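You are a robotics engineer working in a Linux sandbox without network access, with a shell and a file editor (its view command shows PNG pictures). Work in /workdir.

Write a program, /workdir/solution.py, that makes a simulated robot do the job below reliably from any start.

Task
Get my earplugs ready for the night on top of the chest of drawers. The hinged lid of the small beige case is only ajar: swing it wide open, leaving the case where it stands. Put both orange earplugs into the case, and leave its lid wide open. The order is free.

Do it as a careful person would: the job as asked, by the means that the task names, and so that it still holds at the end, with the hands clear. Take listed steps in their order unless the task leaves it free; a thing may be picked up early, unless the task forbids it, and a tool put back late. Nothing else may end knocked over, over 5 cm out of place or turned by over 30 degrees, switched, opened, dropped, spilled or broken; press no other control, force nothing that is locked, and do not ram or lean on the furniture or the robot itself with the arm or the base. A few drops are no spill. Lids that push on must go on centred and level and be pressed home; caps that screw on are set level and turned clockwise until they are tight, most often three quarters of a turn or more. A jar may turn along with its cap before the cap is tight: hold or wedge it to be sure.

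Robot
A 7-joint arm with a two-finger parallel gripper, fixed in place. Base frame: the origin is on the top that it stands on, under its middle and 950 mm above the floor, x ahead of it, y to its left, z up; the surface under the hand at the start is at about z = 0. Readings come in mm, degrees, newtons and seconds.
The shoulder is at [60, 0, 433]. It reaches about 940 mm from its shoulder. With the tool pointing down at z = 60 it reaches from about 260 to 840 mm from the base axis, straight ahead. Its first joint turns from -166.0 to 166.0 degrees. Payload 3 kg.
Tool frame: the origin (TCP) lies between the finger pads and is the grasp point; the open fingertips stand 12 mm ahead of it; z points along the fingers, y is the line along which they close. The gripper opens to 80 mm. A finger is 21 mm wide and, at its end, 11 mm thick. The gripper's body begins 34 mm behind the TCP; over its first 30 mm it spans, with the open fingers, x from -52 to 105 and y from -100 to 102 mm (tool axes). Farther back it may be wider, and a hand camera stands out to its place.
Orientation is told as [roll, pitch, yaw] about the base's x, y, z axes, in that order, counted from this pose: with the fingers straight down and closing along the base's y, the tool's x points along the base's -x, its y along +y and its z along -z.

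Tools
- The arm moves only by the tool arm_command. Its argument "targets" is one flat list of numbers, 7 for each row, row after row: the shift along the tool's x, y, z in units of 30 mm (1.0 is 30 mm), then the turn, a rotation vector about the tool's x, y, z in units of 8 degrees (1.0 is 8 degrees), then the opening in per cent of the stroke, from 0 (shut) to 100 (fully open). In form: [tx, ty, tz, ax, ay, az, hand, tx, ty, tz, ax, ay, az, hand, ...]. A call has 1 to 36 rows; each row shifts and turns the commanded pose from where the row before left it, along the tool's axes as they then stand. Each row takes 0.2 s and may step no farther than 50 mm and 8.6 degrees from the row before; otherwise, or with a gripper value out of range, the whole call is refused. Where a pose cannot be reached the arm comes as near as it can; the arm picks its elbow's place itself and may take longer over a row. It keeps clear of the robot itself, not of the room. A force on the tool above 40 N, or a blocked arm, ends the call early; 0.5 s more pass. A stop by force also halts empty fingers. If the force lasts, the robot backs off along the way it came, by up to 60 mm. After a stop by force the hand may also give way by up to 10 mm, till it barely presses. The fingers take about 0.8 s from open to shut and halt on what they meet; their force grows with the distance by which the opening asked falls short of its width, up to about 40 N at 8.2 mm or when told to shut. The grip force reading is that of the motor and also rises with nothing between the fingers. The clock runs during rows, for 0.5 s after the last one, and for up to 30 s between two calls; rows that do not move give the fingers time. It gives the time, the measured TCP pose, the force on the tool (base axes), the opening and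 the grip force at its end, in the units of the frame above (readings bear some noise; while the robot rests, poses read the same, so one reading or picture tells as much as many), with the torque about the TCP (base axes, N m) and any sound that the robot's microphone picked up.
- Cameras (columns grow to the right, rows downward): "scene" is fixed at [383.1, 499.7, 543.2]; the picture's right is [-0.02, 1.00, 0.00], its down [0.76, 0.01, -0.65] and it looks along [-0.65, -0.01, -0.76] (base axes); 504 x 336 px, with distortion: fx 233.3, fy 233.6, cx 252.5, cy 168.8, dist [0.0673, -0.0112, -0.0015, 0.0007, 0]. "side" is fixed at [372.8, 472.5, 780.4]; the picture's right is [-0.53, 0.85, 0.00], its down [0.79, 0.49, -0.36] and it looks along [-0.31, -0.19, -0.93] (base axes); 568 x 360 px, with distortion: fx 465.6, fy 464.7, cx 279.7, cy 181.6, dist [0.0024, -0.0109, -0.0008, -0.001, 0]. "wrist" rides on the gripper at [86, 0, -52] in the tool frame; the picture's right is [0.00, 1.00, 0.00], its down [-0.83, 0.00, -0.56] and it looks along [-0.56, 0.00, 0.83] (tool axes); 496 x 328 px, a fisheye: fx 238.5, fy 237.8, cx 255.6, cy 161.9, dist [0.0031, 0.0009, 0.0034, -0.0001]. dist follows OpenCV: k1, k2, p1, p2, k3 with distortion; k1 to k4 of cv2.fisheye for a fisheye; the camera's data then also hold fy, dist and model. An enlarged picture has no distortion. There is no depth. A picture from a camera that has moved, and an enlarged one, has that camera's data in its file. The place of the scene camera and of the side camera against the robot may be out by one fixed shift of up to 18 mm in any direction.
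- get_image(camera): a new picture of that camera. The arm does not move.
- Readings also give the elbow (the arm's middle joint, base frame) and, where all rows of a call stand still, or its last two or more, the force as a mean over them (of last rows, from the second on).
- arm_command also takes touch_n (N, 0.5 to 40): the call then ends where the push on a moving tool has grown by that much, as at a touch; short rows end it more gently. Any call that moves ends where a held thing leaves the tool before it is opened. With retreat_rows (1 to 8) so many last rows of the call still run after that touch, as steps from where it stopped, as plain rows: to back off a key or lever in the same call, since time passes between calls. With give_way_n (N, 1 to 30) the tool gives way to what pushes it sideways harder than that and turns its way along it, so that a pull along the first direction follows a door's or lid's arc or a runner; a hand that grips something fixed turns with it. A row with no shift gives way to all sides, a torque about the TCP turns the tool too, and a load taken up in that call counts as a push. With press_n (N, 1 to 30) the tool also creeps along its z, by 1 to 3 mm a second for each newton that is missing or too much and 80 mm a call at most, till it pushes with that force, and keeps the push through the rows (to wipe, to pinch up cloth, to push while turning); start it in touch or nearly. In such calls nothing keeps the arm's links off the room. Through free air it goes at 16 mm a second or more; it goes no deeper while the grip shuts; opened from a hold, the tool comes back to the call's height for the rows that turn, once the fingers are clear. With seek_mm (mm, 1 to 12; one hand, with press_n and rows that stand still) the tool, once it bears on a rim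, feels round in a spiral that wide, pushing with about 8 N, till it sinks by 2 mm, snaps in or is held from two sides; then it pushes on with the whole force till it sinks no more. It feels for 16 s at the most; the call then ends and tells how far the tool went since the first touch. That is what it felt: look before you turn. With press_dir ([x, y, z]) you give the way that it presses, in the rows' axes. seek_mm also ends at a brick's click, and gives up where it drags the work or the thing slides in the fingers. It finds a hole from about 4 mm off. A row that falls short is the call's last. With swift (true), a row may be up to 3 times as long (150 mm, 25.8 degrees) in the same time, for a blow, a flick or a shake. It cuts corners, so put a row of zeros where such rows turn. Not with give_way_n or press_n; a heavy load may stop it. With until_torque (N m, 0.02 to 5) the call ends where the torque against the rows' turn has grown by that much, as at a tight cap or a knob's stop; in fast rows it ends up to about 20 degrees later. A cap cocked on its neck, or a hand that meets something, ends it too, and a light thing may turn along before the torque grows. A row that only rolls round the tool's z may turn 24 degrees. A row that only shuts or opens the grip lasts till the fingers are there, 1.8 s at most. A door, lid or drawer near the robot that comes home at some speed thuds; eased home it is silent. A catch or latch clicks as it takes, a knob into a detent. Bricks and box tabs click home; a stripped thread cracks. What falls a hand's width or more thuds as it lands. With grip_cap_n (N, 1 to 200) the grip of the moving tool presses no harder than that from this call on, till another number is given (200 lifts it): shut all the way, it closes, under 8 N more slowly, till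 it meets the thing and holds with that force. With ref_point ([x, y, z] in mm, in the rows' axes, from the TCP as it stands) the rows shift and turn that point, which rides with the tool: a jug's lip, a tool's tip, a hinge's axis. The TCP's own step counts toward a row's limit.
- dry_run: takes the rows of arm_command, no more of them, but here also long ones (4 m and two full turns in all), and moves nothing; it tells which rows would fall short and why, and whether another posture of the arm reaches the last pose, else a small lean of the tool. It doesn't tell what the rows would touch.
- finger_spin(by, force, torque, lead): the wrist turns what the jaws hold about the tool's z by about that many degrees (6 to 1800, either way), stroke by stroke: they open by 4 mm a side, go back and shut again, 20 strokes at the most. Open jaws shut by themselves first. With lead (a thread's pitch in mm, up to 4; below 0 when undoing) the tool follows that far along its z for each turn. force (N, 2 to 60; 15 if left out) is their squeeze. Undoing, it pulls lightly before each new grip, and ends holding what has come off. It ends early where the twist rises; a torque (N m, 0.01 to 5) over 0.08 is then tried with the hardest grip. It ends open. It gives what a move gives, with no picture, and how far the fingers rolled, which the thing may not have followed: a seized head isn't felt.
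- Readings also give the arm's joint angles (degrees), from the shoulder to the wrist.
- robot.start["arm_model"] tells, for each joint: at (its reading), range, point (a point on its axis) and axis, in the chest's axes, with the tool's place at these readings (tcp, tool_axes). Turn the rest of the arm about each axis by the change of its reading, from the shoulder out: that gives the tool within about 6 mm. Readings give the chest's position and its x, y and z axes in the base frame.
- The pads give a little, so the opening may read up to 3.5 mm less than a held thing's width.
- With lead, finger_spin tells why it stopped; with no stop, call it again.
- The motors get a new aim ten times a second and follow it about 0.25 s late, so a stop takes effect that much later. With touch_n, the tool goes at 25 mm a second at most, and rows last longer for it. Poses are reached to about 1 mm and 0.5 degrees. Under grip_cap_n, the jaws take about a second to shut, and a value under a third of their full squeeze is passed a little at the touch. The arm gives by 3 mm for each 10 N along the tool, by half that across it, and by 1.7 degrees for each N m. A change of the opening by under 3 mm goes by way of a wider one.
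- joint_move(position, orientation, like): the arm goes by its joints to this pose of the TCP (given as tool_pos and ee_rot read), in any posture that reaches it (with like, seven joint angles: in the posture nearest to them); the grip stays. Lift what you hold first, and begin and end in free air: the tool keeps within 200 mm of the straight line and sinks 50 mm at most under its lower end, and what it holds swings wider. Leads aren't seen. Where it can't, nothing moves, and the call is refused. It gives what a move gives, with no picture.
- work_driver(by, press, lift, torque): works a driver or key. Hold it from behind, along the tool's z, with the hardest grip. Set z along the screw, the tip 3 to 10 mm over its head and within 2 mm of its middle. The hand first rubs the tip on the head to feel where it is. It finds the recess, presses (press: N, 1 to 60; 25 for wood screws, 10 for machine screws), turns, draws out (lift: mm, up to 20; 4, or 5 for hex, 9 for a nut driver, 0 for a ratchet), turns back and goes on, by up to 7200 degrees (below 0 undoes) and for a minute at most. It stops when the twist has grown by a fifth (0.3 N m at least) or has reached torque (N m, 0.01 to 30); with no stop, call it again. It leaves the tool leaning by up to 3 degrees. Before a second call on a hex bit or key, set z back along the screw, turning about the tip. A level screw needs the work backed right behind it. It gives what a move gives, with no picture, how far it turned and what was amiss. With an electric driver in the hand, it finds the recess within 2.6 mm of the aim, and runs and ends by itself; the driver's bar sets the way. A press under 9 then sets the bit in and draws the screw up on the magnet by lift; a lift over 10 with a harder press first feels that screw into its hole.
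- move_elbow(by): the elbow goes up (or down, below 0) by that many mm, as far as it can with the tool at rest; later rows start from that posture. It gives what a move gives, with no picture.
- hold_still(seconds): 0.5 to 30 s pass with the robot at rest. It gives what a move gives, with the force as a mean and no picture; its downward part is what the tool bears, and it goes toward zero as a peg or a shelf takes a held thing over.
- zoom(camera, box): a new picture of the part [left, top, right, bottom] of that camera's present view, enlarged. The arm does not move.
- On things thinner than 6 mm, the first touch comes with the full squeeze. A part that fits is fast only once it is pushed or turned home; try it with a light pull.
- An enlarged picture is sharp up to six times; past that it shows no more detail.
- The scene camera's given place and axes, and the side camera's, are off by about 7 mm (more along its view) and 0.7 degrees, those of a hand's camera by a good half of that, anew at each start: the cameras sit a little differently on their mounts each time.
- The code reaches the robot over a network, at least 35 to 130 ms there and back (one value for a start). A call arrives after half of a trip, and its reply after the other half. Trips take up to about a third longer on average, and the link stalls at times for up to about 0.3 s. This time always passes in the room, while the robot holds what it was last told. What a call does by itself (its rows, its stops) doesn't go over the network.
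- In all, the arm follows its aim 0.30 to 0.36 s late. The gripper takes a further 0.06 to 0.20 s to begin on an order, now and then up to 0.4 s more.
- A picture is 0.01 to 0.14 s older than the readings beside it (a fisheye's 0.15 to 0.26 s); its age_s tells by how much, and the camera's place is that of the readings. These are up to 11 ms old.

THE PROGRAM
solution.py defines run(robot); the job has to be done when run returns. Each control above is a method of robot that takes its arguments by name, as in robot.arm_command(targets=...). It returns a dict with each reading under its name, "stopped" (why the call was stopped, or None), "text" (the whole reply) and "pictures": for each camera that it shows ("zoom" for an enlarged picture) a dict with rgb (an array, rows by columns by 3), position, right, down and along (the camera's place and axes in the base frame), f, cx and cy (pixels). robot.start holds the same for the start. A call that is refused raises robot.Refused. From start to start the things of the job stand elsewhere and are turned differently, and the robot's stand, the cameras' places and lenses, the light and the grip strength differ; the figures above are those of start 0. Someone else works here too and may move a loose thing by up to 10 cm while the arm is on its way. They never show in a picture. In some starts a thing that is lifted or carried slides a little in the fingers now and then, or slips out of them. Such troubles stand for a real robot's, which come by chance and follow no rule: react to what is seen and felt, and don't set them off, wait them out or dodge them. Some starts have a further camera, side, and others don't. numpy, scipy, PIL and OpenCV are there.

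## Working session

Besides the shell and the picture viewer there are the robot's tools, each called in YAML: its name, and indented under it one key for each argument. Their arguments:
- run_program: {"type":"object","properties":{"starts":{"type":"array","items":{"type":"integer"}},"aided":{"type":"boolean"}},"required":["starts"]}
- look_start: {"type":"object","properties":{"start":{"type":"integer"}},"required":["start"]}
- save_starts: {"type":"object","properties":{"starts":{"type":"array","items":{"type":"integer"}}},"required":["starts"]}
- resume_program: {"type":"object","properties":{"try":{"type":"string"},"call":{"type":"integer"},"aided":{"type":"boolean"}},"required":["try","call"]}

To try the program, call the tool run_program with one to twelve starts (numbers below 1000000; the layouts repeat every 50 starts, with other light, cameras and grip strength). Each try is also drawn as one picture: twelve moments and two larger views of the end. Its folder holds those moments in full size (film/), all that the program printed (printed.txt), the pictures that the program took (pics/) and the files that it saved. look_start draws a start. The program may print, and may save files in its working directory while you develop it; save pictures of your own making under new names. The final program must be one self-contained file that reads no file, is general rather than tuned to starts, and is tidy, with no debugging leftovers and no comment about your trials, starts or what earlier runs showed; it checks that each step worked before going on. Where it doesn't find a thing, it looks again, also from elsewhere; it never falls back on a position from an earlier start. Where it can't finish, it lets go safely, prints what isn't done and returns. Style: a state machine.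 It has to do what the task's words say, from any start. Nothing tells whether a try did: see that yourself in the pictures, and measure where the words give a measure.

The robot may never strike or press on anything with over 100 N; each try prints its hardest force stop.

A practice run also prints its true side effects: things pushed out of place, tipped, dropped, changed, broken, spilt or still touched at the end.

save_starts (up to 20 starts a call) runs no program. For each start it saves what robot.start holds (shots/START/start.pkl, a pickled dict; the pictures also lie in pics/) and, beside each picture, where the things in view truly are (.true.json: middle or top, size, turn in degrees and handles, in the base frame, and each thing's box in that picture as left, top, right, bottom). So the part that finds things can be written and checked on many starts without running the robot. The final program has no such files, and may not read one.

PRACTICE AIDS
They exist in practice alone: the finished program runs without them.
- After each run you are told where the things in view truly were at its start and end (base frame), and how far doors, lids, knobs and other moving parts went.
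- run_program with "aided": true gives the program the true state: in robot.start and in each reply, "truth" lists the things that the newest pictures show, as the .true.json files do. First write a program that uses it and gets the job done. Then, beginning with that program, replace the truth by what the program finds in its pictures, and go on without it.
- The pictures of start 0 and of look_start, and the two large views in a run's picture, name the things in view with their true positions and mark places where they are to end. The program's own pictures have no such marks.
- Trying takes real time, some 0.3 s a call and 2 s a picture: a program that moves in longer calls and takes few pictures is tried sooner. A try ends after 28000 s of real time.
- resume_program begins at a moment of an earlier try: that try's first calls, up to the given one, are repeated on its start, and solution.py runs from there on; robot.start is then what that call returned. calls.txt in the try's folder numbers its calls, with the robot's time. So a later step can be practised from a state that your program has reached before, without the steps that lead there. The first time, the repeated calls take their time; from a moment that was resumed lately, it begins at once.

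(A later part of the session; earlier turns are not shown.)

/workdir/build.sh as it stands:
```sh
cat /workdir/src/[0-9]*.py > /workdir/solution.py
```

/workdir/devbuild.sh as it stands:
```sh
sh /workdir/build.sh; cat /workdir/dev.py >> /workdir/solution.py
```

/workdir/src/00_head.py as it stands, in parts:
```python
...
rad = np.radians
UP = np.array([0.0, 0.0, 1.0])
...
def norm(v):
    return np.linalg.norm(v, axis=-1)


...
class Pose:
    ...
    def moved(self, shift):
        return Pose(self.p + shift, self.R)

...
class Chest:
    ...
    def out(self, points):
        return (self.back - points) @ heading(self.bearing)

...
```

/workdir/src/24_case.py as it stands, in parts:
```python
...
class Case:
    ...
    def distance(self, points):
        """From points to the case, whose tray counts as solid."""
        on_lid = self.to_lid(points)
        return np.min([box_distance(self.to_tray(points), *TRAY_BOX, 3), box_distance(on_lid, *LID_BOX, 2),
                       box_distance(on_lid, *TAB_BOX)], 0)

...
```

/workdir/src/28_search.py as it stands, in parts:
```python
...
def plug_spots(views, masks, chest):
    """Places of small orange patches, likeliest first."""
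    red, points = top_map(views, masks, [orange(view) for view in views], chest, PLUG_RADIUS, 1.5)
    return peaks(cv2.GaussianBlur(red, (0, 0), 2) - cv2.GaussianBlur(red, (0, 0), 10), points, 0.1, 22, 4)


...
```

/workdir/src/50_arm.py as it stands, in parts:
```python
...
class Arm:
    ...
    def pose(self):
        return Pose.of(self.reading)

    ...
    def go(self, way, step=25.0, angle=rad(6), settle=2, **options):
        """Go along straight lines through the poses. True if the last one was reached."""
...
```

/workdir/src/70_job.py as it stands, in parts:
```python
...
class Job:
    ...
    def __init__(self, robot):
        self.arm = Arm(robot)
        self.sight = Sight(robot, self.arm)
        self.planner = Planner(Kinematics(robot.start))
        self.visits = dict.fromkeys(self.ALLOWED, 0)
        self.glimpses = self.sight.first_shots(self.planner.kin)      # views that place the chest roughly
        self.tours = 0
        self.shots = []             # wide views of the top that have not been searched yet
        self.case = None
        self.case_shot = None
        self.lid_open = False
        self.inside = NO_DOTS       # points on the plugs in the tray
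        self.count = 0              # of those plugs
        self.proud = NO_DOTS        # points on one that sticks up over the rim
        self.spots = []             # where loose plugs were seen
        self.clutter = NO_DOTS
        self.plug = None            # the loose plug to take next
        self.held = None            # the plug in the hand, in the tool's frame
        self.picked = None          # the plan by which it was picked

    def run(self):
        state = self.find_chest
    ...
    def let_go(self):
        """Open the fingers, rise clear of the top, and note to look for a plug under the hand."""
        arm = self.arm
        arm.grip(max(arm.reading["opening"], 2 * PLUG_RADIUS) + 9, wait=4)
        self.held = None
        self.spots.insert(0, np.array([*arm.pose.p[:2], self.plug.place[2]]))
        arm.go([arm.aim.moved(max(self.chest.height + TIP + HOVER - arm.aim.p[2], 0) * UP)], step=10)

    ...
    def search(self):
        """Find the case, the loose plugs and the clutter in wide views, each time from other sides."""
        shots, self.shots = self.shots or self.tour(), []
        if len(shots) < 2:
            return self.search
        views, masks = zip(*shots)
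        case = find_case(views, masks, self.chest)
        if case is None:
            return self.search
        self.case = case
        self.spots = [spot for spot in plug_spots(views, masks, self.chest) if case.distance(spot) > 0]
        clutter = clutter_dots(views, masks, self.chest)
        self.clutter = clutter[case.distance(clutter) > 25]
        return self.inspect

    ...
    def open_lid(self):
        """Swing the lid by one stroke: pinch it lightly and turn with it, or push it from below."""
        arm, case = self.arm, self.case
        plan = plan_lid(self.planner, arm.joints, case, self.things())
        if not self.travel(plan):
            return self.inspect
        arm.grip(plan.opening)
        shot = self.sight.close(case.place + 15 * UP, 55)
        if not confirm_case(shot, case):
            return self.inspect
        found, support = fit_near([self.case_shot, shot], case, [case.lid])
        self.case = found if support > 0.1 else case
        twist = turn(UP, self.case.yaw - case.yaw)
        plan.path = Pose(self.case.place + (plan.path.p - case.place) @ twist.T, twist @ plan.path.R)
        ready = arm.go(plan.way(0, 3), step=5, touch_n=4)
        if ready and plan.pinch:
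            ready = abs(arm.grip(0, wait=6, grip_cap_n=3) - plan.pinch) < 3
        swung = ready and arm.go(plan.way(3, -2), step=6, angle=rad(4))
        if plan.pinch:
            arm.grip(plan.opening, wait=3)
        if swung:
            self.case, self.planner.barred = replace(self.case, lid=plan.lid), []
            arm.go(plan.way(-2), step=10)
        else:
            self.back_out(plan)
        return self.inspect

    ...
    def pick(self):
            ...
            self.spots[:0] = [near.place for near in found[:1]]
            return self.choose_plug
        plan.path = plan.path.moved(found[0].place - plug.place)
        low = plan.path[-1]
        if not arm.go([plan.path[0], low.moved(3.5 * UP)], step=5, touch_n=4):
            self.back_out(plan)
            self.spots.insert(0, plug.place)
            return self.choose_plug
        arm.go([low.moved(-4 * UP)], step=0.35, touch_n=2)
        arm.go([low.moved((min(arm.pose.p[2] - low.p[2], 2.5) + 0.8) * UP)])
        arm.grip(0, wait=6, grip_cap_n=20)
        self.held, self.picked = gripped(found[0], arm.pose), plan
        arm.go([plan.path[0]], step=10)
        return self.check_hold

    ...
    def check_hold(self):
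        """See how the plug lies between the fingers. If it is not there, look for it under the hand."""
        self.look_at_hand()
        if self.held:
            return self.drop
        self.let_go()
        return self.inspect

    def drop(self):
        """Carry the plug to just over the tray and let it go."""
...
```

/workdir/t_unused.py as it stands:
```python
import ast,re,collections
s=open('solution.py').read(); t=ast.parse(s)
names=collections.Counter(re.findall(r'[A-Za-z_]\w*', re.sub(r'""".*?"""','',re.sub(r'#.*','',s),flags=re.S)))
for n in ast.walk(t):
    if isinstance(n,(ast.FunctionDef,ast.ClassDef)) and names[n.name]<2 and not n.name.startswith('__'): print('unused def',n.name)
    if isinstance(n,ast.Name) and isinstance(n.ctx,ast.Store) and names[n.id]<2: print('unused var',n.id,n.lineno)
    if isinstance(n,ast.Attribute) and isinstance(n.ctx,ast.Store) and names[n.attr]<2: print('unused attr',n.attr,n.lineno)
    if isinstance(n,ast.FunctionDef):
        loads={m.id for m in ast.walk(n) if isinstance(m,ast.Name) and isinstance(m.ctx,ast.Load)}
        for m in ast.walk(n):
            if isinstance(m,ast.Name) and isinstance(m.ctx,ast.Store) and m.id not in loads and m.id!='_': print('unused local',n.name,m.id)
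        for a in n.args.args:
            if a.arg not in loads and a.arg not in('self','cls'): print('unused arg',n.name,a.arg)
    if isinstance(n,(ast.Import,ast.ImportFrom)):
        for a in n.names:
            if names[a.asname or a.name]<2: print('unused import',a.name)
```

run_program:
  starts: [37015,38016,39017,40018,41020,42021,43022,44024,45025,46027,47028,48029]

```text
start 37015: the program ran to its end; ended at 270 s after 139 calls; force stops 0; side effects: none; picture: runs/047_start37015/film.png
truly, at the start (base frame, mm): earplug case lid middle [66.0, 341.0, 28.0], turned to 29.6 degrees (shut 0.0, open 115.0); orange earplug middle [198.0, 481.0, 4.0], turned 135.0 degrees; beige earplug case middle [64.0, 338.0, 8.0], turned -37.0 degrees; orange earplug middle [311.0, 453.0, 4.0], turned 135.0 degrees; black usb charger middle [474.0, 389.0, 13.0], turned -135.0 degrees
truly, at the end (base frame, mm): earplug case lid middle [80.0, 361.0, 33.0], turned to 113.4 degrees (shut 0.0, open 115.0); orange earplug middle [64.0, 327.0, 9.0], turned -129.0 degrees; beige earplug case middle [60.0, 335.0, 8.0], turned -37.0 degrees; orange earplug middle [46.0, 344.0, 9.0], turned -37.0 degrees; black usb charger middle [474.0, 389.0, 13.0], turned -135.0 degrees
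truly, parts that move: earplug case lid turns from 0 (shut) to 115 (open) degrees: 29.6 at the start, 29.3 to 113.4 on the way, 113.4 at the end; top chest drawer slides from 0 (shut) to 343 (open) mm: 0 at the start, 0 to 0 on the way, 0 at the end
Done: both earplugs lie in the case and its lid is wide open.

start 38016: the program ran to its end; ended at 220 s after 110 calls; force stops 0; side effects: none; picture: runs/047_start38016/film.png
truly, at the start (base frame, mm): earplug case lid middle [300.0, 327.0, 28.0], turned to 29.6 degrees (shut 0.0, open 115.0); orange earplug middle [198.0, 481.0, 4.0], turned 135.0 degrees; beige earplug case middle [296.0, 327.0, 8.0], turned -84.0 degrees; orange earplug middle [311.0, 453.0, 4.0], turned 135.0 degrees; black usb charger middle [474.0, 389.0, 13.0], turned -135.0 degrees
truly, at the end (base frame, mm): earplug case lid middle [330.0, 331.0, 33.0], turned to 115.0 degrees (shut 0.0, open 115.0); orange earplug middle [288.0, 334.0, 9.0], turned -14.0 degrees; beige earplug case middle [297.0, 327.0, 8.0], turned -83.0 degrees; orange earplug middle [304.0, 320.0, 9.0], turned 150.0 degrees; black usb charger middle [474.0, 389.0, 13.0], turned -135.0 degrees
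truly, parts that move: earplug case lid turns from 0 (shut) to 115 (open) degrees: 29.6 at the start, 29.6 to 115 on the way, 115 at the end
Done: both earplugs lie in the case and its lid is wide open.

start 39017: the program ran to its end; ended at 210 s after 109 calls; force stops 0; side effects: none; picture: runs/047_start39017/film.png
truly, at the start (base frame, mm): earplug case lid middle [364.0, 412.0, 28.0], turned to 29.6 degrees (shut 0.0, open 115.0); orange earplug middle [198.0, 481.0, 4.0], turned 135.0 degrees; beige earplug case middle [367.0, 415.0, 8.0], turned 133.0 degrees; orange earplug middle [311.0, 453.0, 4.0], turned 135.0 degrees; black usb charger middle [474.0, 389.0, 13.0], turned -135.0 degrees
truly, at the end (base frame, mm): earplug case lid middle [342.0, 389.0, 33.0], turned to 112.8 degrees (shut 0.0, open 115.0); orange earplug middle [355.0, 417.0, 9.0], turned -5.0 degrees; beige earplug case middle [366.0, 411.0, 8.0], turned 133.0 degrees; orange earplug middle [372.0, 403.0, 9.0], turned -177.0 degrees; black usb charger middle [474.0, 389.0, 13.0], turned -135.0 degrees
truly, parts that move: earplug case lid turns from 0 (shut) to 115 (open) degrees: 29.6 at the start, 29.4 to 112.8 on the way, 112.8 at the end; top chest drawer slides from 0 (shut) to 343 (open) mm: 0 at the start, 0 to 0 on the way, 0 at the end; second chest drawer slides from 0 (shut) to 343 (open) mm: 0 at the start, 0 to 0 on the way, 0 at the end
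Done: both earplugs lie in the case and its lid is wide open.

start 40018: the program ran to its end; ended at 187 s after 97 calls; force stops 0; side effects: none; picture: runs/047_start40018/film.png
truly, at the start (base frame, mm): earplug case lid middle [385.0, 375.0, 28.0], turned to 29.6 degrees (shut 0.0, open 115.0); orange earplug middle [198.0, 481.0, 4.0], turned 135.0 degrees; beige earplug case middle [383.0, 379.0, 8.0], turned -153.0 degrees; orange earplug middle [311.0, 453.0, 4.0], turned 135.0 degrees; black usb charger middle [474.0, 389.0, 13.0], turned -135.0 degrees; top chest drawer middle [180.0, 244.0, -140.0], slid to 0.0 (shut 0.0, open 343.0)
truly, at the end (base frame, mm): earplug case lid middle [398.0, 347.0, 33.0], turned to 115.0 degrees (shut 0.0, open 115.0); orange earplug middle [384.0, 374.0, 9.0], turned -50.0 degrees; beige earplug case middle [384.0, 377.0, 8.0], turned -154.0 degrees; orange earplug middle [383.0, 384.0, 9.0], turned 117.0 degrees; black usb charger middle [474.0, 389.0, 13.0], turned -135.0 degrees
truly, parts that move: earplug case lid turns from 0 (shut) to 115 (open) degrees: 29.6 at the start, 29.4 to 115 on the way, 115 at the end; top chest drawer slides from 0 (shut) to 343 (open) mm: 0 at the start, 0 to 0 on the way, 0 at the end; second chest drawer slides from 0 (shut) to 343 (open) mm: 0 at the start, 0 to 0 on the way, 0 at the end
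Done: both earplugs lie in the case and its lid is wide open.

start 41020: the program ran to its end; ended at 238 s after 117 calls; force stops 0; side effects: none; picture: runs/047_start41020/film.png
truly, at the start (base frame, mm): earplug case lid middle [210.0, 370.0, 28.0], turned to 29.6 degrees (shut 0.0, open 115.0); orange earplug middle [163.0, 445.0, 4.0], turned 135.0 degrees; beige earplug case middle [206.0, 370.0, 8.0], turned -93.0 degrees; orange earplug middle [276.0, 417.0, 4.0], turned 135.0 degrees; black usb charger middle [438.0, 354.0, 13.0], turned -135.0 degrees
truly, at the end (base frame, mm): earplug case lid middle [240.0, 369.0, 33.0], turned to 115.0 degrees (shut 0.0, open 115.0); orange earplug middle [218.0, 373.0, 9.0], turned 171.0 degrees; beige earplug case middle [207.0, 370.0, 8.0], turned -93.0 degrees; orange earplug middle [209.0, 385.0, 9.0], turned 110.0 degrees; black usb charger middle [438.0, 354.0, 13.0], turned -135.0 degrees
truly, parts that move: earplug case lid turns from 0 (shut) to 115 (open) degrees: 29.6 at the start, 29.5 to 115 on the way, 115 at the end
Done: both earplugs lie in the case and its lid is wide open.

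start 42021: the program ran to its end; ended at 226 s after 111 calls; force stops 0; side effects: none; picture: runs/047_start42021/film.png
truly, at the start (base frame, mm): earplug case lid middle [369.0, -482.0, 178.0], turned to 29.6 degrees (shut 0.0, open 115.0); orange earplug middle [226.0, -368.0, 154.0], turned -135.0 degrees; beige earplug case middle [371.0, -479.0, 158.0], turned 149.0 degrees; orange earplug middle [255.0, -255.0, 154.0], turned -135.0 degrees; face cloth middle [594.0, -564.0, 153.0]; black usb charger middle [318.0, -92.0, 163.0], turned -45.0 degrees
truly, at the end (base frame, mm): earplug case lid middle [352.0, -506.0, 183.0], turned to 113.5 degrees (shut 0.0, open 115.0); orange earplug middle [373.0, -483.0, 159.0], turned -113.0 degrees; beige earplug case middle [369.0, -478.0, 158.0], turned 148.0 degrees; orange earplug middle [363.0, -487.0, 159.0], turned 54.0 degrees; black usb charger middle [318.0, -92.0, 163.0], turned -45.0 degrees
truly, parts that move: earplug case lid turns from 0 (shut) to 115 (open) degrees: 29.6 at the start, 29.3 to 113.5 on the way, 113.5 at the end; top chest drawer slides from 0 (shut) to 343 (open) mm: 0 at the start, 0 to 0 on the way, 0 at the end; second chest drawer slides from 0 (shut) to 343 (open) mm: 0 at the start, 0 to 0 on the way, 0 at the end
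Done: both earplugs lie in the case and its lid is wide open.

start 43022: the program ran to its end; ended at 213 s after 109 calls; force stops 0; side effects: none; picture: runs/047_start43022/film.png
truly, at the start (base frame, mm): earplug case lid middle [305.0, -308.0, 178.0], turned to 29.6 degrees (shut 0.0, open 115.0); orange earplug middle [226.0, -368.0, 154.0], turned -135.0 degrees; beige earplug case middle [303.0, -311.0, 158.0], turned -41.0 degrees; orange earplug middle [255.0, -255.0, 154.0], turned -135.0 degrees; black usb charger middle [318.0, -92.0, 163.0], turned -45.0 degrees
truly, at the end (base frame, mm): earplug case lid middle [323.0, -284.0, 183.0], turned to 114.2 degrees (shut 0.0, open 115.0); orange earplug middle [295.0, -301.0, 159.0], turned -176.0 degrees; beige earplug case middle [302.0, -309.0, 158.0], turned -40.0 degrees; orange earplug middle [306.0, -317.0, 159.0], turned 5.0 degrees; black usb charger middle [318.0, -92.0, 163.0], turned -45.0 degrees
truly, parts that move: earplug case lid turns from 0 (shut) to 115 (open) degrees: 29.6 at the start, 29.6 to 114.2 on the way, 114.2 at the end; top chest drawer slides from 0 (shut) to 343 (open) mm: 0 at the start, 0 to 0 on the way, 0 at the end; second chest drawer slides from 0 (shut) to 343 (open) mm: 0 at the start, 0 to 0 on the way, 0 at the end
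Done: both earplugs lie in the case and its lid is wide open.

start 44024: the program ran to its end; ended at 227 s after 112 calls; force stops 0; side effects: none; picture: runs/047_start44024/film.png
truly, at the start (base frame, mm): earplug case lid middle [244.0, 364.0, 28.0], turned to 29.6 degrees (shut 0.0, open 115.0); orange earplug middle [198.0, 481.0, 4.0], turned 135.0 degrees; beige earplug case middle [246.0, 368.0, 8.0], turned 146.0 degrees; orange earplug middle [311.0, 453.0, 4.0], turned 135.0 degrees; black usb charger middle [474.0, 389.0, 13.0], turned -135.0 degrees
truly, at the end (base frame, mm): earplug case lid middle [228.0, 340.0, 33.0], turned to 114.3 degrees (shut 0.0, open 115.0); orange earplug middle [239.0, 362.0, 9.0], turned -105.0 degrees; beige earplug case middle [246.0, 368.0, 8.0], turned 147.0 degrees; orange earplug middle [249.0, 378.0, 9.0], turned 53.0 degrees; black usb charger middle [474.0, 389.0, 13.0], turned -135.0 degrees
truly, parts that move: earplug case lid turns from 0 (shut) to 115 (open) degrees: 29.6 at the start, 29.5 to 114.3 on the way, 114.3 at the end; top chest drawer slides from 0 (shut) to 343 (open) mm: 0 at the start, 0 to 0 on the way, 0 at the end
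Done: both earplugs lie in the case and its lid is wide open.

start 45025: the program ran to its end; ended at 188 s after 95 calls; force stops 1, the hardest at 40 N; side effects: none; picture: runs/047_start45025/film.png
truly, at the start (base frame, mm): earplug case lid middle [517.0, -355.0, 178.0], turned to 29.6 degrees (shut 0.0, open 115.0); orange earplug middle [226.0, -368.0, 154.0], turned -135.0 degrees; beige earplug case middle [514.0, -359.0, 158.0], turned -40.0 degrees; orange earplug middle [255.0, -255.0, 154.0], turned -135.0 degrees; black usb charger middle [318.0, -92.0, 163.0], turned -45.0 degrees
truly, at the end (base frame, mm): earplug case lid middle [534.0, -330.0, 183.0], turned to 115.0 degrees (shut 0.0, open 115.0); orange earplug middle [507.0, -347.0, 159.0], turned -85.0 degrees; beige earplug case middle [514.0, -356.0, 158.0], turned -39.0 degrees; orange earplug middle [520.0, -365.0, 159.0], turned -86.0 degrees; black usb charger middle [318.0, -92.0, 163.0], turned -45.0 degrees
truly, parts that move: earplug case lid turns from 0 (shut) to 115 (open) degrees: 29.6 at the start, 29 to 115 on the way, 115 at the end; top chest drawer slides from 0 (shut) to 343 (open) mm: 0 at the start, 0 to 0 on the way, 0 at the end; second chest drawer slides from 0 (shut) to 343 (open) mm: 0 at the start, 0 to 0 on the way, 0 at the end
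Done: both earplugs lie in the case and its lid is wide open.

start 46027: the program ran to its end; ended at 217 s after 110 calls; force stops 0; side effects: none; picture: runs/047_start46027/film.png
truly, at the start (base frame, mm): earplug case lid middle [421.0, -460.0, 178.0], turned to 29.6 degrees (shut 0.0, open 115.0); orange earplug middle [226.0, -368.0, 154.0], turned -135.0 degrees; beige earplug case middle [423.0, -457.0, 158.0], turned 152.0 degrees; orange earplug middle [255.0, -255.0, 154.0], turned -135.0 degrees; black usb charger middle [318.0, -92.0, 163.0], turned -45.0 degrees
truly, at the end (base frame, mm): earplug case lid middle [406.0, -487.0, 183.0], turned to 113.6 degrees (shut 0.0, open 115.0); orange earplug middle [429.0, -460.0, 159.0], turned 15.0 degrees; beige earplug case middle [422.0, -458.0, 158.0], turned 152.0 degrees; orange earplug middle [420.0, -467.0, 159.0], turned 78.0 degrees; black usb charger middle [318.0, -92.0, 163.0], turned -45.0 degrees
truly, parts that move: earplug case lid turns from 0 (shut) to 115 (open) degrees: 29.6 at the start, 29.4 to 113.6 on the way, 113.6 at the end; top chest drawer slides from 0 (shut) to 343 (open) mm: 0 at the start, 0 to 0 on the way, 0 at the end; second chest drawer slides from 0 (shut) to 343 (open) mm: 0 at the start, 0 to 0 on the way, 0 at the end
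Done: both earplugs lie in the case and its lid is wide open.

start 47028: the program ran to its end; ended at 247 s after 121 calls; force stops 1, the hardest at 40 N; side effects: none; picture: runs/047_start47028/film.png
truly, at the start (base frame, mm): earplug case lid middle [308.0, -396.0, 178.0], turned to 29.6 degrees (shut 0.0, open 115.0); orange earplug middle [226.0, -368.0, 154.0], turned -135.0 degrees; beige earplug case middle [310.0, -400.0, 158.0], turned 40.0 degrees; orange earplug middle [255.0, -255.0, 154.0], turned -135.0 degrees; black usb charger middle [318.0, -92.0, 163.0], turned -45.0 degrees; face cloth middle [594.0, -564.0, 153.0]
truly, at the end (base frame, mm): earplug case lid middle [289.0, -373.0, 183.0], turned to 113.2 degrees (shut 0.0, open 115.0); orange earplug middle [305.0, -388.0, 159.0], turned 126.0 degrees; beige earplug case middle [310.0, -398.0, 158.0], turned 39.0 degrees; orange earplug middle [314.0, -400.0, 159.0], turned 134.0 degrees; black usb charger middle [318.0, -92.0, 163.0], turned -45.0 degrees
truly, parts that move: earplug case lid turns from 0 (shut) to 115 (open) degrees: 29.6 at the start, 29.4 to 113.2 on the way, 113.2 at the end; top chest drawer slides from 0 (shut) to 343 (open) mm: 0 at the start, 0 to 0 on the way, 0 at the end; second chest drawer slides from 0 (shut) to 343 (open) mm: 0 at the start, 0 to 0 on the way, 0 at the end
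Done: both earplugs lie in the case and its lid is wide open.

start 48029: the program ran to its end; ended at 183 s after 96 calls; force stops 0; side effects: none; picture: runs/047_start48029/film.png
truly, at the start (base frame, mm): earplug case lid middle [428.0, 321.0, 28.0], turned to 29.6 degrees (shut 0.0, open 115.0); orange earplug middle [198.0, 481.0, 4.0], turned 135.0 degrees; beige earplug case middle [426.0, 325.0, 8.0], turned -163.0 degrees; orange earplug middle [311.0, 453.0, 4.0], turned 135.0 degrees; black usb charger middle [474.0, 389.0, 13.0], turned -135.0 degrees
truly, at the end (base frame, mm): earplug case lid middle [435.0, 293.0, 34.0], turned to 105.2 degrees (shut 0.0, open 115.0); orange earplug middle [431.0, 331.0, 9.0], turned -21.0 degrees; beige earplug case middle [426.0, 321.0, 8.0], turned -162.0 degrees; orange earplug middle [419.0, 317.0, 9.0], turned 110.0 degrees; black usb charger middle [474.0, 389.0, 13.0], turned -135.0 degrees
truly, parts that move: earplug case lid turns from 0 (shut) to 115 (open) degrees: 29.6 at the start, 29.1 to 105.2 on the way, 105.2 at the end; top chest drawer slides from 0 (shut) to 343 (open) mm: 0 at the start, 0 to 0 on the way, 0 at the end
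Done: both earplugs lie in the case and its lid is wide open.
```

```bash
cd /workdir; grep -n -i -B3 -A2 "limit\|40 N" runs/047_start45025/calls.txt | cut -c1-220; echo; grep -n -i -B3 -A2 "limit\|40 N" runs/047_start47028/calls.txt | cut -c1-220; echo; sed -n 18,48p runs/047_start48029/calls.txt | cut -c1-160 | tr '\n' ';'; ls runs/047_start48029/pics | tr '\n' ' '
```

```text
18 35.8 s joint_move;19 36.9 s hold_still;20 37.0 s zoom;21 40.2 s joint_move;22 42.4 s joint_move;23 44.6 s joint_move;24 46.9 s joint_move;25 48.3 s joint_move;26 49.8 s arm_command;27 50.9 s hold_still;28 51.0 s zoom;29 55.6 s arm_command;30 59.1 s arm_command;31 65.0 s arm_command;32 66.9 s arm_command;33 69.0 s arm_command;34 70.5 s joint_move;35 72.8 s joint_move;36 75.1 s joint_move;37 76.3 s joint_move;38 77.4 s hold_still;39 77.5 s zoom;40 80.8 s joint_move;41 82.9 s joint_move;42 85.1 s joint_move;43 87.3 s joint_move;44 88.3 s hold_still;45 88.4 s zoom;46 91.4 s joint_move;47 96.0 s arm_command;48 97.0 s hold_still;000_scene.json 000_scene.png 000_side.json 000_side.png 000_wrist.json 000_wrist.png 004_wrist.json 004_wrist.png 008_wrist.json 008_wrist.png 011_wrist.json 011_wrist.png 016_wrist.json 016_wrist.png 020_wrist.json 020_wrist.png 025_zoom.json 025_zoom.png 035_zoom.json 035_zoom.png 050_zoom.json 050_zoom.png 058_zoom.json 058_zoom.png 063_zoom.json 063_zoom.png 072_zoom.json 072_zoom.png 075_zoom.json 075_zoom.png 086_zoom.json 086_zoom.png 089_zoom.json 089_zoom.png 094_zoom.json 094_zoom.png 102_zoom.json 102_zoom.png 112_zoom.json 112_zoom.png 119_zoom.json 119_zoom.png 
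```

```bash
cd /workdir; sh devbuild.sh
```

```text
(no output)
```

run_program:
  starts: [48029,45025]
  aided: true

```text
start 48029: the program ran to its end; ended at 183 s after 96 calls; force stops 0; side effects: none; picture: runs/048_start48029/film.png
truly, at the start (base frame, mm): earplug case lid middle [428.0, 321.0, 28.0], turned to 29.6 degrees (shut 0.0, open 115.0); orange earplug middle [198.0, 481.0, 4.0], turned 135.0 degrees; beige earplug case middle [426.0, 325.0, 8.0], turned -163.0 degrees; orange earplug middle [311.0, 453.0, 4.0], turned 135.0 degrees; black usb charger middle [474.0, 389.0, 13.0], turned -135.0 degrees
truly, at the end (base frame, mm): earplug case lid middle [435.0, 292.0, 34.0], turned to 106.7 degrees (shut 0.0, open 115.0); orange earplug middle [430.0, 324.0, 9.0], turned 66.0 degrees; beige earplug case middle [426.0, 321.0, 8.0], turned -162.0 degrees; orange earplug middle [419.0, 316.0, 9.0], turned 17.0 degrees; black usb charger middle [474.0, 389.0, 13.0], turned -135.0 degrees
truly, parts that move: earplug case lid turns from 0 (shut) to 115 (open) degrees: 29.6 at the start, 29.1 to 106.7 on the way, 106.7 at the end; top chest drawer slides from 0 (shut) to 343 (open) mm: 0 at the start, 0 to 0 on the way, 0 at the end
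Done: both earplugs lie in the case and its lid is wide open.
F F V S i L i c P h D i c P h D i c W
areas [0.89, 1.79] stops 0 travelfail 0

start 45025: the program ran to its end; ended at 180 s after 91 calls; force stops 0; side effects: none; picture: runs/048_start45025/film.png
truly, at the start (base frame, mm): earplug case lid middle [517.0, -355.0, 178.0], turned to 29.6 degrees (shut 0.0, open 115.0); orange earplug middle [226.0, -368.0, 154.0], turned -135.0 degrees; beige earplug case middle [514.0, -359.0, 158.0], turned -40.0 degrees; orange earplug middle [255.0, -255.0, 154.0], turned -135.0 degrees; black usb charger middle [318.0, -92.0, 163.0], turned -45.0 degrees
truly, at the end (base frame, mm): earplug case lid middle [536.0, -330.0, 183.0], turned to 113.9 degrees (shut 0.0, open 115.0); orange earplug middle [519.0, -357.0, 159.0], turned 42.0 degrees; beige earplug case middle [515.0, -355.0, 158.0], turned -40.0 degrees; orange earplug middle [503.0, -354.0, 159.0], turned -83.0 degrees; black usb charger middle [318.0, -92.0, 163.0], turned -45.0 degrees
truly, parts that move: earplug case lid turns from 0 (shut) to 115 (open) degrees: 29.6 at the start, 29 to 113.9 on the way, 113.9 at the end; top chest drawer slides from 0 (shut) to 343 (open) mm: 0 at the start, 0 to 0 on the way, 0 at the end; second chest drawer slides from 0 (shut) to 343 (open) mm: 0 at the start, 0 to 0 on the way, 0 at the end
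Done: both earplugs lie in the case and its lid is wide open.
F F V S i L i c P h D i c P h D i c W
areas [1.0, 1.97] stops 0 travelfail 0
```

```bash
cd /workdir; sed -n '/^inspect/,/^choose_plug/p' runs/048_start48029/log.txt | head -24 | cut -c1-200; echo; for f in 047_start45025 047_start47028; do tail -42 runs/$f/calls.txt | head -30 | tr '\n' ';' ; echo; done; grep -h -A0 "plan_lid" runs/04[2-4]*/log.txt | wc -l
```

```text
inspect call 16 t 23.3
    plan_view cost 16 op 80 lean 11 at [437.1 361.3 113.4] q [  36.   34.    8.  123.  -17.   34. -195.] (0.1s)
    pic 20
    fit_case 1v [426.6 323.2  -1.3] yaw -162.8 lid 38.0 ERR [-0.   1.9 -1.3] 0.2 8.4 sup 0.66 (0.4s)
    fit_case 1v [426.6 323.   -1.3] yaw 17.0 lid 120.5 ERR [ 0.   2.1 -1.3] 180.0 90.9 sup 0.13 (0.4s)
    in_tray amount 0.00 T [([171.0, -219.0, 5.0], 90), ([72.0, -158.0, 5.0], 90)] (0.0s)
open_lid call 20 t 36.1
    plan_lid cost 8 op 68 lean 42 at [446.2 260.   84.9] q [ 57.  45.  -3. 110. -36.  59. -24.] pinch 53.6 to 114 (1.0s)
    grip 67.6 -> 68.0 0.0 [415.9 357.9  73.4] [-0.7, 0.0, -0.2]
    pic 28
    fit_case 1v [426.2 323.2  -1.3] yaw -162.1 lid 32.2 ERR [ 0.4  1.8 -1.3] 0.9 2.6 sup 0.63 (0.4s)
    fit_case 2v [426.4 323.   -1.3] yaw -162.4 lid 29.2 ERR [ 0.2  2.  -1.3] 0.6 -0.4 sup 0.58 (0.8s)
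    grip 0 -> 53.6 3.7 [423.4 329.5  39.2] [0.7, 0.3, 0.6]
    grip 67.6 -> 68.2 0.0 [437.5 284.5  47.5] [-0.2, 0.1, -0.6]
inspect call 33 t 67.1
    plan_view cost 7 op 68 lean 19 at [438.4 313.7 120.1] q [ 38.  29.  -0. 130.  38.  31.  41.] (0.1s)
    pic 39
    fit_case 1v [425.4 319.7  -1.3] yaw -161.5 lid 106.8 ERR [ 1.   1.  -1.3] 0.5 0.2 sup 0.59 (0.5s)
    fit_case 1v [424.9 320.4  -1.3] yaw 18.3 lid 10.8 ERR [ 1.2  0.2 -1.3] -179.7 -95.8 sup 0.35 (0.5s)
    in_tray amount 0.00 T [([165.0, -225.0, 5.0], 90), ([66.0, -163.0, 5.0], 90)] (0.0s)
choose_plug call 39 t 75.5
inspect call 63 t 121.8
    plan_view cost 8 op 16 lean 19 at [421.  305.2 120.1] q [ 43.  28.   4. 135.  92.   7.  61.] (0.1s)
    pic 67

54 116.1 s arm_command;55 117.2 s hold_still;56 117.3 s zoom;57 120.8 s joint_move;58 121.9 s hold_still;59 122.0 s zoom;60 126.1 s arm_command;61 128.1 s arm_command;62 130.4 s arm_command;63 132.2 s joint_move;64 133.3 s hold_still;65 133.4 s zoom;66 137.2 s joint_move;67 139.7 s joint_move;68 140.8 s hold_still;69 140.9 s zoom;70 143.8 s joint_move;71 145.3 s arm_command;72 146.4 s hold_still;73 146.5 s zoom;74 150.1 s arm_command;75 152.7 s arm_command;76 154.0 s arm_command;77 156.8 s arm_command;78 159.1 s arm_command;79 160.2 s hold_still;80 160.3 s zoom;81 162.9 s joint_move;82 165.0 s joint_move;83 167.0 s joint_move;
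80 170.2 s zoom;81 174.3 s arm_command;82 176.3 s arm_command;83 178.7 s arm_command;84 181.2 s joint_move;85 183.8 s joint_move;86 186.3 s joint_move;87 187.4 s hold_still;88 187.5 s zoom;89 190.1 s joint_move;90 191.2 s hold_still;91 191.3 s zoom;92 195.4 s joint_move;93 197.3 s joint_move;94 199.3 s joint_move;95 201.2 s joint_move;96 202.8 s arm_command;97 203.9 s hold_still;98 204.0 s zoom;99 207.6 s arm_command;100 210.3 s arm_command;101 211.7 s arm_command;102 214.8 s arm_command;103 217.2 s arm_command;104 218.3 s hold_still;105 218.4 s zoom;106 221.1 s joint_move;107 222.9 s joint_move;108 224.7 s joint_move;109 225.9 s joint_move;
109
```

```bash
cd /workdir; cat > t_lidstat.py <<'E'
import glob,re,numpy as np
rows=[]
for f in sorted(glob.glob('runs/0[2-4]*/log.txt')):
    L=open(f).read().split('\n'); first=None; state=None
    for l in L:
        if l and not l.startswith(' '): state=l.split()[0]; n=0
        m=re.search(r'fit_case (\d)v .* lid ([\d.]+) ERR \[.*\] (\S+) (\S+) sup (\S+)',l)
        if not m: continue
        v,lid,dy,dl,sup=int(m[1]),*map(float,m.groups()[1:]); n+=1
        if state=='inspect' and n==1: first=(lid,dl,sup)
        if state=='open_lid' and v==2 and first: rows.append((f[5:-8],first[0]-first[1],first[1],lid-(first[0]-first[1]),sup))
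a=np.array([r[1:] for r in rows]); print(len(a))
print('1v err pct',np.percentile(np.abs(a[:,1]),[50,90,97,100]).round(1),'2v',np.percentile(np.abs(a[:,2]),[50,90,97,100]).round(1))
for r in rows:
    if abs(r[2]-r[3])>3 or abs(r[2])>4: print(r[0],'true %.0f 1v %+.1f 2v %+.1f sup %.2f'%r[1:])
E
python3 t_lidstat.py
```

```text
201
1v err pct [ 0.6  1.6 43.1 51.9] 2v [ 0.7  2.6 13.7 47.5]
020_start19 true 76 1v -7.9 2v +4.0 sup 0.26
020_start3 true 107 1v -5.2 2v -0.8 sup 0.51
020_start5 true 30 1v -0.7 2v -6.8 sup 0.27
025_start5 true 30 1v -0.6 2v -6.9 sup 0.25
028_start5 true 30 1v -0.7 2v -7.2 sup 0.22
030_start101 true 71 1v -8.5 2v +0.2 sup 0.15
030_start119 true 30 1v +0.6 2v -3.7 sup 0.47
038_start234 true 115 1v -39.1 2v -1.6 sup 0.24
038_start234 true 115 1v -43.1 2v -8.9 sup 0.18
038_start234 true 115 1v -40.5 2v -32.5 sup 0.15
038_start234 true 115 1v -42.5 2v -7.8 sup 0.22
038_start234 true 115 1v -44.7 2v -13.6 sup 0.20
038_start234 true 115 1v -43.0 2v -8.2 sup 0.26
038_start234 true 115 1v -44.9 2v -13.7 sup 0.18
038_start234 true 115 1v -43.1 2v -47.5 sup 0.17
038_start234 true 115 1v -51.9 2v -13.6 sup 0.15
038_start234 true 115 1v -43.1 2v -26.2 sup 0.13
038_start234 true 115 1v -45.2 2v -14.0 sup 0.13
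038_start234 true 115 1v -43.0 2v -8.0 sup 0.20
038_start234 true 115 1v -43.1 2v -14.0 sup 0.21
038_start239 true 115 1v -47.5 2v -46.9 sup -0.00
048_start48029 true 30 1v +8.4 2v -0.4 sup 0.58
```

```bash
cd /workdir; cat > t_touchstat.py <<'E'
import glob,re,numpy as np
rows=[]
for f in sorted(glob.glob('runs/04[2-8]*/log.txt')):
    L=open(f).read().split('\n'); state=None; out=[]
    for l in L:
        if l and not l.startswith(' '): state=l.split()[0]
        m=re.search(r'calibrate .* z (\S+) n',l)
        if m: H=float(m[1])
        m=re.search(r'plan_pick cost \S+ op (\d+) lean (\d+) at \[(.*?)\]',l)
        if m: lean=int(m[2]); low=np.array(m[3].split(),float)
        m=re.search(r'grip 0 -> (\S+) \S+ \[(.*?)\]',l)
        if m and state=='pick':
            p=np.array(m[2].split(),float); T=150 if H>100 else 0
            out.append('r%d l%d %+.1f'%(np.hypot(*p[:2]),lean,p[2]-low[2]+H-T))
    print(f[5:-8],'H err %+.1f'%(H-(150 if H>100 else 0)),' | '.join(out))
E
python3 t_touchstat.py; for f in $(grep -l "passed its limit" runs/*/log.txt); do grep -B6 "passed its limit" $f | grep -E "plan_pick|STOP" | sed -E 's/the force on.*one//; s/q \[.*//' | tr '\n' ' '; echo $f; done | cut -c1-200
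```

```text
042_start234 H err -0.8 r430 l0 +1.1 | r358 l14 +0.9 | r404 l0 +0.6 | r358 l14 +1.1
042_start235 H err +0.5 r498 l0 +1.1 | r515 l0 +0.1 | r514 l0 +1.1 | r475 l0 +1.2
042_start241 H err -0.2 r430 l0 +1.1 | r451 l0 +1.0 | r447 l0 +1.0 | r452 l0 +1.1
042_start243 H err -0.6 r357 l14 +0.9 | r429 l0 +1.1 | r283 l28 +0.6 | r429 l0 +1.0
042_start244 H err +0.5 r520 l0 +1.0 | r555 l0 +0.8 | r553 l0 +0.9 | r551 l14 +0.4
042_start245 H err +0.1 r474 l0 +1.1 | r475 l0 +0.6 | r432 l0 +1.0 | r473 l0 +1.2
042_start247 H err +0.0 r430 l0 +1.1 | r408 l0 +0.8 | r407 l0 +0.3 | r358 l14 +1.1
042_start249 H err -0.8 r550 l14 +1.0 | r519 l0 +0.7 | r518 l0 +1.0 | r610 l28 +1.0
043_start200 H err -1.1 r548 l0 +1.1 | r520 l14 +0.2
043_start201 H err -1.6 r500 l0 +0.2 | r474 l0 +1.1
043_start202 H err -0.7 r431 l0 +1.1 | r361 l0 +0.9
043_start207 H err -0.9 r359 l14 +0.9 | r432 l0 +1.0
043_start210 H err -0.3 r360 l14 -0.2 | r432 l0 +0.9
043_start211 H err -0.6 r519 l0 +1.0 | r549 l14 +1.1
043_start214 H err -1.1 r360 l14 +1.2 | r431 l0 +0.4
043_start226 H err -0.9 r518 l0 +0.1 | r548 l0 +1.2
044_start201 H err +0.0 r500 l0 +0.8 | r474 l0 +0.7
044_start202 H err -0.8 r431 l0 +0.8 | r360 l0 +1.0
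044_start207 H err -1.1 r431 l0 +1.1 | r359 l14 +0.8
044_start210 H err -0.4 r361 l42 +0.6 | r432 l0 +1.0
044_start211 H err -0.5 r518 l0 +1.0 | r550 l14 +1.0
044_start214 H err -0.3 r359 l14 +0.6 | r431 l0 +0.6
048_start45025 H err -1.8 r430 l0 +1.1 | r360 l0 +0.9
048_start48029 H err -1.3 r548 l0 +1.1 | r517 l0 +1.0
    plan_pick cost 12 op 26 lean 0 at [ 254.4 -254.6  161.6]      STOP 97 arm_command stopped in row 9:  [256.3, -254.7, 161.9] [-0.8, 0.9, 1.3] runs/031_start9028/log.txt
    plan_pick cost 14 op 26 lean 14 at [357.1  -0.3 163.8]      STOP 214 arm_command stopped in row 13:  [358.0, 1.9, 164.0] [0.0, -0.9, -0.1] runs/038_start236/log.txt
    plan_pick cost 11 op 26 lean 0 at [ 253.8 -255.1  161.2]      STOP 107 arm_command stopped in row 7:  [255.4, -255.2, 162.8] [0.0, -0.4, -0.5] runs/044_start202/log.txt
```

```bash
cd /workdir; python3 - <<'E'
f='src/70_job.py'; s=open(f).read()
def rep(a,b):
    global s
    assert s.count(a)==1,a
    s=s.replace(a,b)
rep("""        self.picked = None          # the plan by which it was picked
""","""        self.picked = None          # the plan by which it was picked
        self.felt = None            # how much higher than it looked the fingertips met the top
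""")
rep("""        self.spots = [spot for spot in plug_spots(views, masks, self.chest) if case.distance(spot) > 0]
""","""        self.spots = [spot for spot in plug_spots(views, masks, self.chest) if case.distance(spot) > 0]
        self.spots.sort(key=lambda spot: -norm(spot[:2]))       # the arm feels the top best when it is not folded up
""")
rep("""        self.case = found if support > 0.1 else case
        twist =""","""        self.case = found if support > 0.1 else case
        if support > 0.4 and abs(found.lid - case.lid) > rad(5):
            return self.open_lid
        twist =""")
rep("""        arm.go([low.moved(-4 * UP)], step=0.35, touch_n=2)
        arm.go([low.moved((min(arm.pose.p[2] - low.p[2], 2.5) + 0.8) * UP)])
""","""        if self.felt is None:
            arm.go([low.moved(-4 * UP)], step=0.35, touch_n=2)
            self.felt = min(arm.pose.p[2] - low.p[2], 2.5)
        arm.go([low.moved((self.felt + 0.8) * UP)], step=0.5)
""")
rep("""            return self.drop
        self.let_go()
        return self.inspect
""","""            return self.drop
        self.let_go()
        self.felt = None
        return self.inspect
""")
open(f,'w').write(s)
E
sh devbuild.sh; awk 'length>120{print FILENAME":"FNR": "$0}' src/*.py
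```

```text
(no output)
```

run_program:
  starts: [48029,47028,236,202,210,249]
  aided: true

```text
start 48029: the program ran to its end; ended at 207 s after 110 calls; force stops 0; side effects: none; picture: runs/049_start48029/film.png
truly, at the start (base frame, mm): earplug case lid middle [428.0, 321.0, 28.0], turned to 29.6 degrees (shut 0.0, open 115.0); orange earplug middle [198.0, 481.0, 4.0], turned 135.0 degrees; beige earplug case middle [426.0, 325.0, 8.0], turned -163.0 degrees; orange earplug middle [311.0, 453.0, 4.0], turned 135.0 degrees; black usb charger middle [474.0, 389.0, 13.0], turned -135.0 degrees
truly, at the end (base frame, mm): earplug case lid middle [436.0, 289.0, 33.0], turned to 114.5 degrees (shut 0.0, open 115.0); orange earplug middle [432.0, 323.0, 9.0], turned -18.0 degrees; beige earplug case middle [426.0, 320.0, 8.0], turned -162.0 degrees; orange earplug middle [415.0, 327.0, 9.0], turned -168.0 degrees; black usb charger middle [474.0, 389.0, 13.0], turned -135.0 degrees
truly, parts that move: earplug case lid turns from 0 (shut) to 115 (open) degrees: 29.6 at the start, 29.2 to 114.5 on the way, 114.5 at the end; top chest drawer slides from 0 (shut) to 343 (open) mm: 0 at the start, 0 to 0 on the way, 0 at the end
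Done: both earplugs lie in the case and its lid is wide open.
F F V S i L i L i c P h D i c P h D i c W
areas [0.81, 1.72] stops 0 travelfail 0

start 47028: the program ran to its end; ended at 242 s after 115 calls; force stops 0; side effects: none; picture: runs/049_start47028/film.png
truly, at the start (base frame, mm): earplug case lid middle [308.0, -396.0, 178.0], turned to 29.6 degrees (shut 0.0, open 115.0); orange earplug middle [226.0, -368.0, 154.0], turned -135.0 degrees; beige earplug case middle [310.0, -400.0, 158.0], turned 40.0 degrees; orange earplug middle [255.0, -255.0, 154.0], turned -135.0 degrees; black usb charger middle [318.0, -92.0, 163.0], turned -45.0 degrees; face cloth middle [594.0, -564.0, 153.0]
truly, at the end (base frame, mm): earplug case lid middle [288.0, -373.0, 183.0], turned to 114.2 degrees (shut 0.0, open 115.0); orange earplug middle [305.0, -395.0, 159.0], turned 129.0 degrees; beige earplug case middle [309.0, -398.0, 158.0], turned 40.0 degrees; orange earplug middle [313.0, -407.0, 159.0], turned -60.0 degrees; black usb charger middle [318.0, -92.0, 163.0], turned -45.0 degrees
truly, parts that move: earplug case lid turns from 0 (shut) to 115 (open) degrees: 29.6 at the start, 29.5 to 114.2 on the way, 114.2 at the end; top chest drawer slides from 0 (shut) to 343 (open) mm: 0 at the start, 0 to 0 on the way, 0 at the end; second chest drawer slides from 0 (shut) to 343 (open) mm: 0 at the start, 0 to 0 on the way, 0 at the end
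Done: both earplugs lie in the case and its lid is wide open.
F F V S i L i L i c P h D i c P h D i c W
areas [1.1, 1.93] stops 0 travelfail 0

start 236: the program ran to its end; ended at 197 s after 99 calls; force stops 0; side effects: none; picture: runs/049_start236/film.png
truly, at the start (base frame, mm): earplug case lid middle [575.0, 103.0, 178.0], turned to 29.6 degrees (shut 0.0, open 115.0); orange earplug middle [420.0, -100.0, 154.0], turned -90.0 degrees; beige earplug case middle [577.0, 107.0, 158.0], turned 155.0 degrees; orange earplug middle [360.0, 0.0, 154.0], turned -90.0 degrees; black usb charger middle [290.0, 160.0, 163.0], turned 0.0 degrees
truly, at the end (base frame, mm): earplug case lid middle [562.0, 76.0, 183.0], turned to 115.0 degrees (shut 0.0, open 115.0); orange earplug middle [579.0, 105.0, 159.0], turned -115.0 degrees; beige earplug case middle [576.0, 106.0, 158.0], turned 155.0 degrees; orange earplug middle [575.0, 118.0, 159.0], turned -115.0 degrees; black usb charger middle [290.0, 160.0, 163.0], turned 0.0 degrees
truly, parts that move: earplug case lid turns from 0 (shut) to 115 (open) degrees: 29.6 at the start, 29.2 to 115 on the way, 115 at the end; top chest drawer slides from 0 (shut) to 343 (open) mm: 0 at the start, 0 to 0 on the way, 0 at the end; second chest drawer slides from 0 (shut) to 343 (open) mm: 0 at the start, 0 to 0 on the way, 0 at the end
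Done: both earplugs lie in the case and its lid is wide open.
F F V S i L i c P h D i c P h D i c W
areas [0.87, 2.0] stops 0 travelfail 0

start 202: the program ran to its end; ended at 218 s after 111 calls; force stops 0; side effects: none; picture: runs/049_start202/film.png
truly, at the start (base frame, mm): earplug case lid middle [383.0, -473.0, 178.0], turned to 29.6 degrees (shut 0.0, open 115.0); orange earplug middle [226.0, -368.0, 154.0], turned -135.0 degrees; beige earplug case middle [384.0, -477.0, 158.0], turned 17.0 degrees; orange earplug middle [255.0, -255.0, 154.0], turned -135.0 degrees; black usb charger middle [318.0, -92.0, 163.0], turned -45.0 degrees
truly, at the end (base frame, mm): earplug case lid middle [374.0, -445.0, 183.0], turned to 114.3 degrees (shut 0.0, open 115.0); orange earplug middle [373.0, -469.0, 159.0], turned -82.0 degrees; beige earplug case middle [383.0, -477.0, 158.0], turned 16.0 degrees; orange earplug middle [388.0, -475.0, 159.0], turned -66.0 degrees; black usb charger middle [318.0, -92.0, 163.0], turned -45.0 degrees
truly, parts that move: earplug case lid turns from 0 (shut) to 115 (open) degrees: 29.6 at the start, 29.5 to 114.3 on the way, 114.3 at the end; top chest drawer slides from 0 (shut) to 343 (open) mm: 0 at the start, 0 to 0 on the way, 0 at the end
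Done: both earplugs lie in the case and its lid is wide open.
F F V S i L i L i c P h D i c P h D i c W
areas [0.92, 1.9] stops 0 travelfail 0

start 210: the program ran to its end; ended at 239 s after 121 calls; force stops 0; side effects: none; picture: runs/049_start210/film.png
truly, at the start (base frame, mm): earplug case lid middle [378.0, 129.0, 178.0], turned to 29.6 degrees (shut 0.0, open 115.0); orange earplug middle [420.0, -100.0, 154.0], turned -90.0 degrees; beige earplug case middle [381.0, 131.0, 158.0], turned 126.0 degrees; orange earplug middle [360.0, 0.0, 154.0], turned -90.0 degrees
truly, at the end (base frame, mm): earplug case lid middle [355.0, 110.0, 183.0], turned to 115.0 degrees (shut 0.0, open 115.0); orange earplug middle [374.0, 124.0, 159.0], turned -140.0 degrees; beige earplug case middle [382.0, 130.0, 158.0], turned 126.0 degrees; orange earplug middle [388.0, 128.0, 159.0], turned 6.0 degrees; black usb charger middle [290.0, 160.0, 163.0], turned 0.0 degrees
truly, parts that move: earplug case lid turns from 0 (shut) to 115 (open) degrees: 29.6 at the start, 29.5 to 115 on the way, 115 at the end; top chest drawer slides from 0 (shut) to 343 (open) mm: 0 at the start, 0 to 0 on the way, 0 at the end; second chest drawer slides from 0 (shut) to 343 (open) mm: 0 at the start, 0 to 0 on the way, 0 at the end
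Done: both earplugs lie in the case and its lid is wide open.
F F V S i L i L i c P h D i c P h D i c W
areas [0.93, 1.83] stops 0 travelfail 0

start 249: the program ran to its end; ended at 208 s after 107 calls; force stops 0; side effects: none; picture: runs/049_start249/film.png
truly, at the start (base frame, mm): earplug case lid middle [388.0, 424.0, 28.0], turned to 29.6 degrees (shut 0.0, open 115.0); orange earplug middle [198.0, 481.0, 4.0], turned 135.0 degrees; beige earplug case middle [389.0, 420.0, 8.0], turned 12.0 degrees; orange earplug middle [311.0, 453.0, 4.0], turned 135.0 degrees; black usb charger middle [474.0, 389.0, 13.0], turned -135.0 degrees
truly, at the end (base frame, mm): earplug case lid middle [381.0, 455.0, 33.0], turned to 115.0 degrees (shut 0.0, open 115.0); orange earplug middle [384.0, 430.0, 9.0], turned -98.0 degrees; beige earplug case middle [387.0, 423.0, 8.0], turned 11.0 degrees; orange earplug middle [396.0, 416.0, 9.0], turned 119.0 degrees; black usb charger middle [474.0, 389.0, 13.0], turned -135.0 degrees
truly, parts that move: earplug case lid turns from 0 (shut) to 115 (open) degrees: 29.6 at the start, 29.4 to 115 on the way, 115 at the end
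Done: both earplugs lie in the case and its lid is wide open.
F F V S i L i L i c P h D i c P h D i c W
areas [0.95, 1.86] stops 0 travelfail 0
```

```bash
cd /workdir; sed -i "s/04\[2-8\]/049/" t_touchstat.py; python3 t_touchstat.py; grep -E "^open_lid|plan_lid|fit_case 2v" runs/049_start48029/log.txt | cut -c1-170; sed -n '/^inspect/,/^open_lid/p' runs/049_start48029/log.txt | grep fit_case | head -5; sh build.sh; python3 t_unused.py; python3 -c "import solution"; md5sum solution.py; cp solution.py sol_clean_v2.py.txt; grep -c "dev logging" solution.py
```

```text
049_start202 H err -0.2 r431 l0 +1.6 | r360 l0 +0.1
049_start210 H err +0.1 r432 l0 +1.0 | r360 l14 +0.8
049_start236 H err +0.1 r430 l0 +1.0 | r359 l14 +1.0
049_start249 H err -1.3 r549 l14 -0.1 | r520 l0 +0.9
049_start47028 H err -1.7 r433 l14 +0.0 | r360 l0 +0.8
049_start48029 H err -1.6 r548 l0 +0.5 | r518 l0 -0.1
open_lid call 20 t 36.3
    plan_lid cost 19 op 68 lean 28 at [442.2 273.5  89.4] q [ 49.  39.   1. 119. -37.  43. -26.] pinch 53.6 to 90 (1.1s)
    fit_case 2v [426.4 322.6  -1.6] yaw -162.1 lid 28.7 ERR [ 0.3  2.4 -1.6] 0.9 -0.9 sup 0.62 (0.7s)
open_lid call 39 t 74.3
    plan_lid cost 2 op 68 lean 7 at [446.4 261.   86.1] q [ 42.  31.  -1. 137.  36.  12.  77.] pinch 53.6 to 114 (1.8s)
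    fit_case 2v [426.9 320.   -1.6] yaw -161.7 lid 91.6 ERR [ 1.4  0.6 -1.6] 0.3 0.1 sup 0.71 (0.8s)
    fit_case 1v [426.3 322.4  -1.6] yaw -162.0 lid 28.6 ERR [ 0.5  2.6 -1.6] 1.0 -1.0 sup 0.63 (0.5s)
    fit_case 1v [427.1 326.   -1.6] yaw 7.5 lid 99.1 ERR [-1.4 -0.7 -1.6] 170.5 69.5 sup -0.01 (0.5s)
    fit_case 1v [426.9 320.   -1.6] yaw -161.7 lid 91.6 ERR [ 1.4  0.6 -1.6] 0.3 0.1 sup 0.77 (0.5s)
    fit_case 1v [426.9 319.9  -1.6] yaw 18.0 lid 97.0 ERR [ 1.4  0.7 -1.6] -180.0 5.5 sup 0.45 (0.5s)
    fit_case 1v [426.1 319.6  -1.6] yaw -161.6 lid 115.0 ERR [ 0.   0.4 -1.6] 0.4 0.5 sup 0.53 (0.4s)
1eca0fa2fb3d800963d9564e58afe4c0  solution.py
0
```

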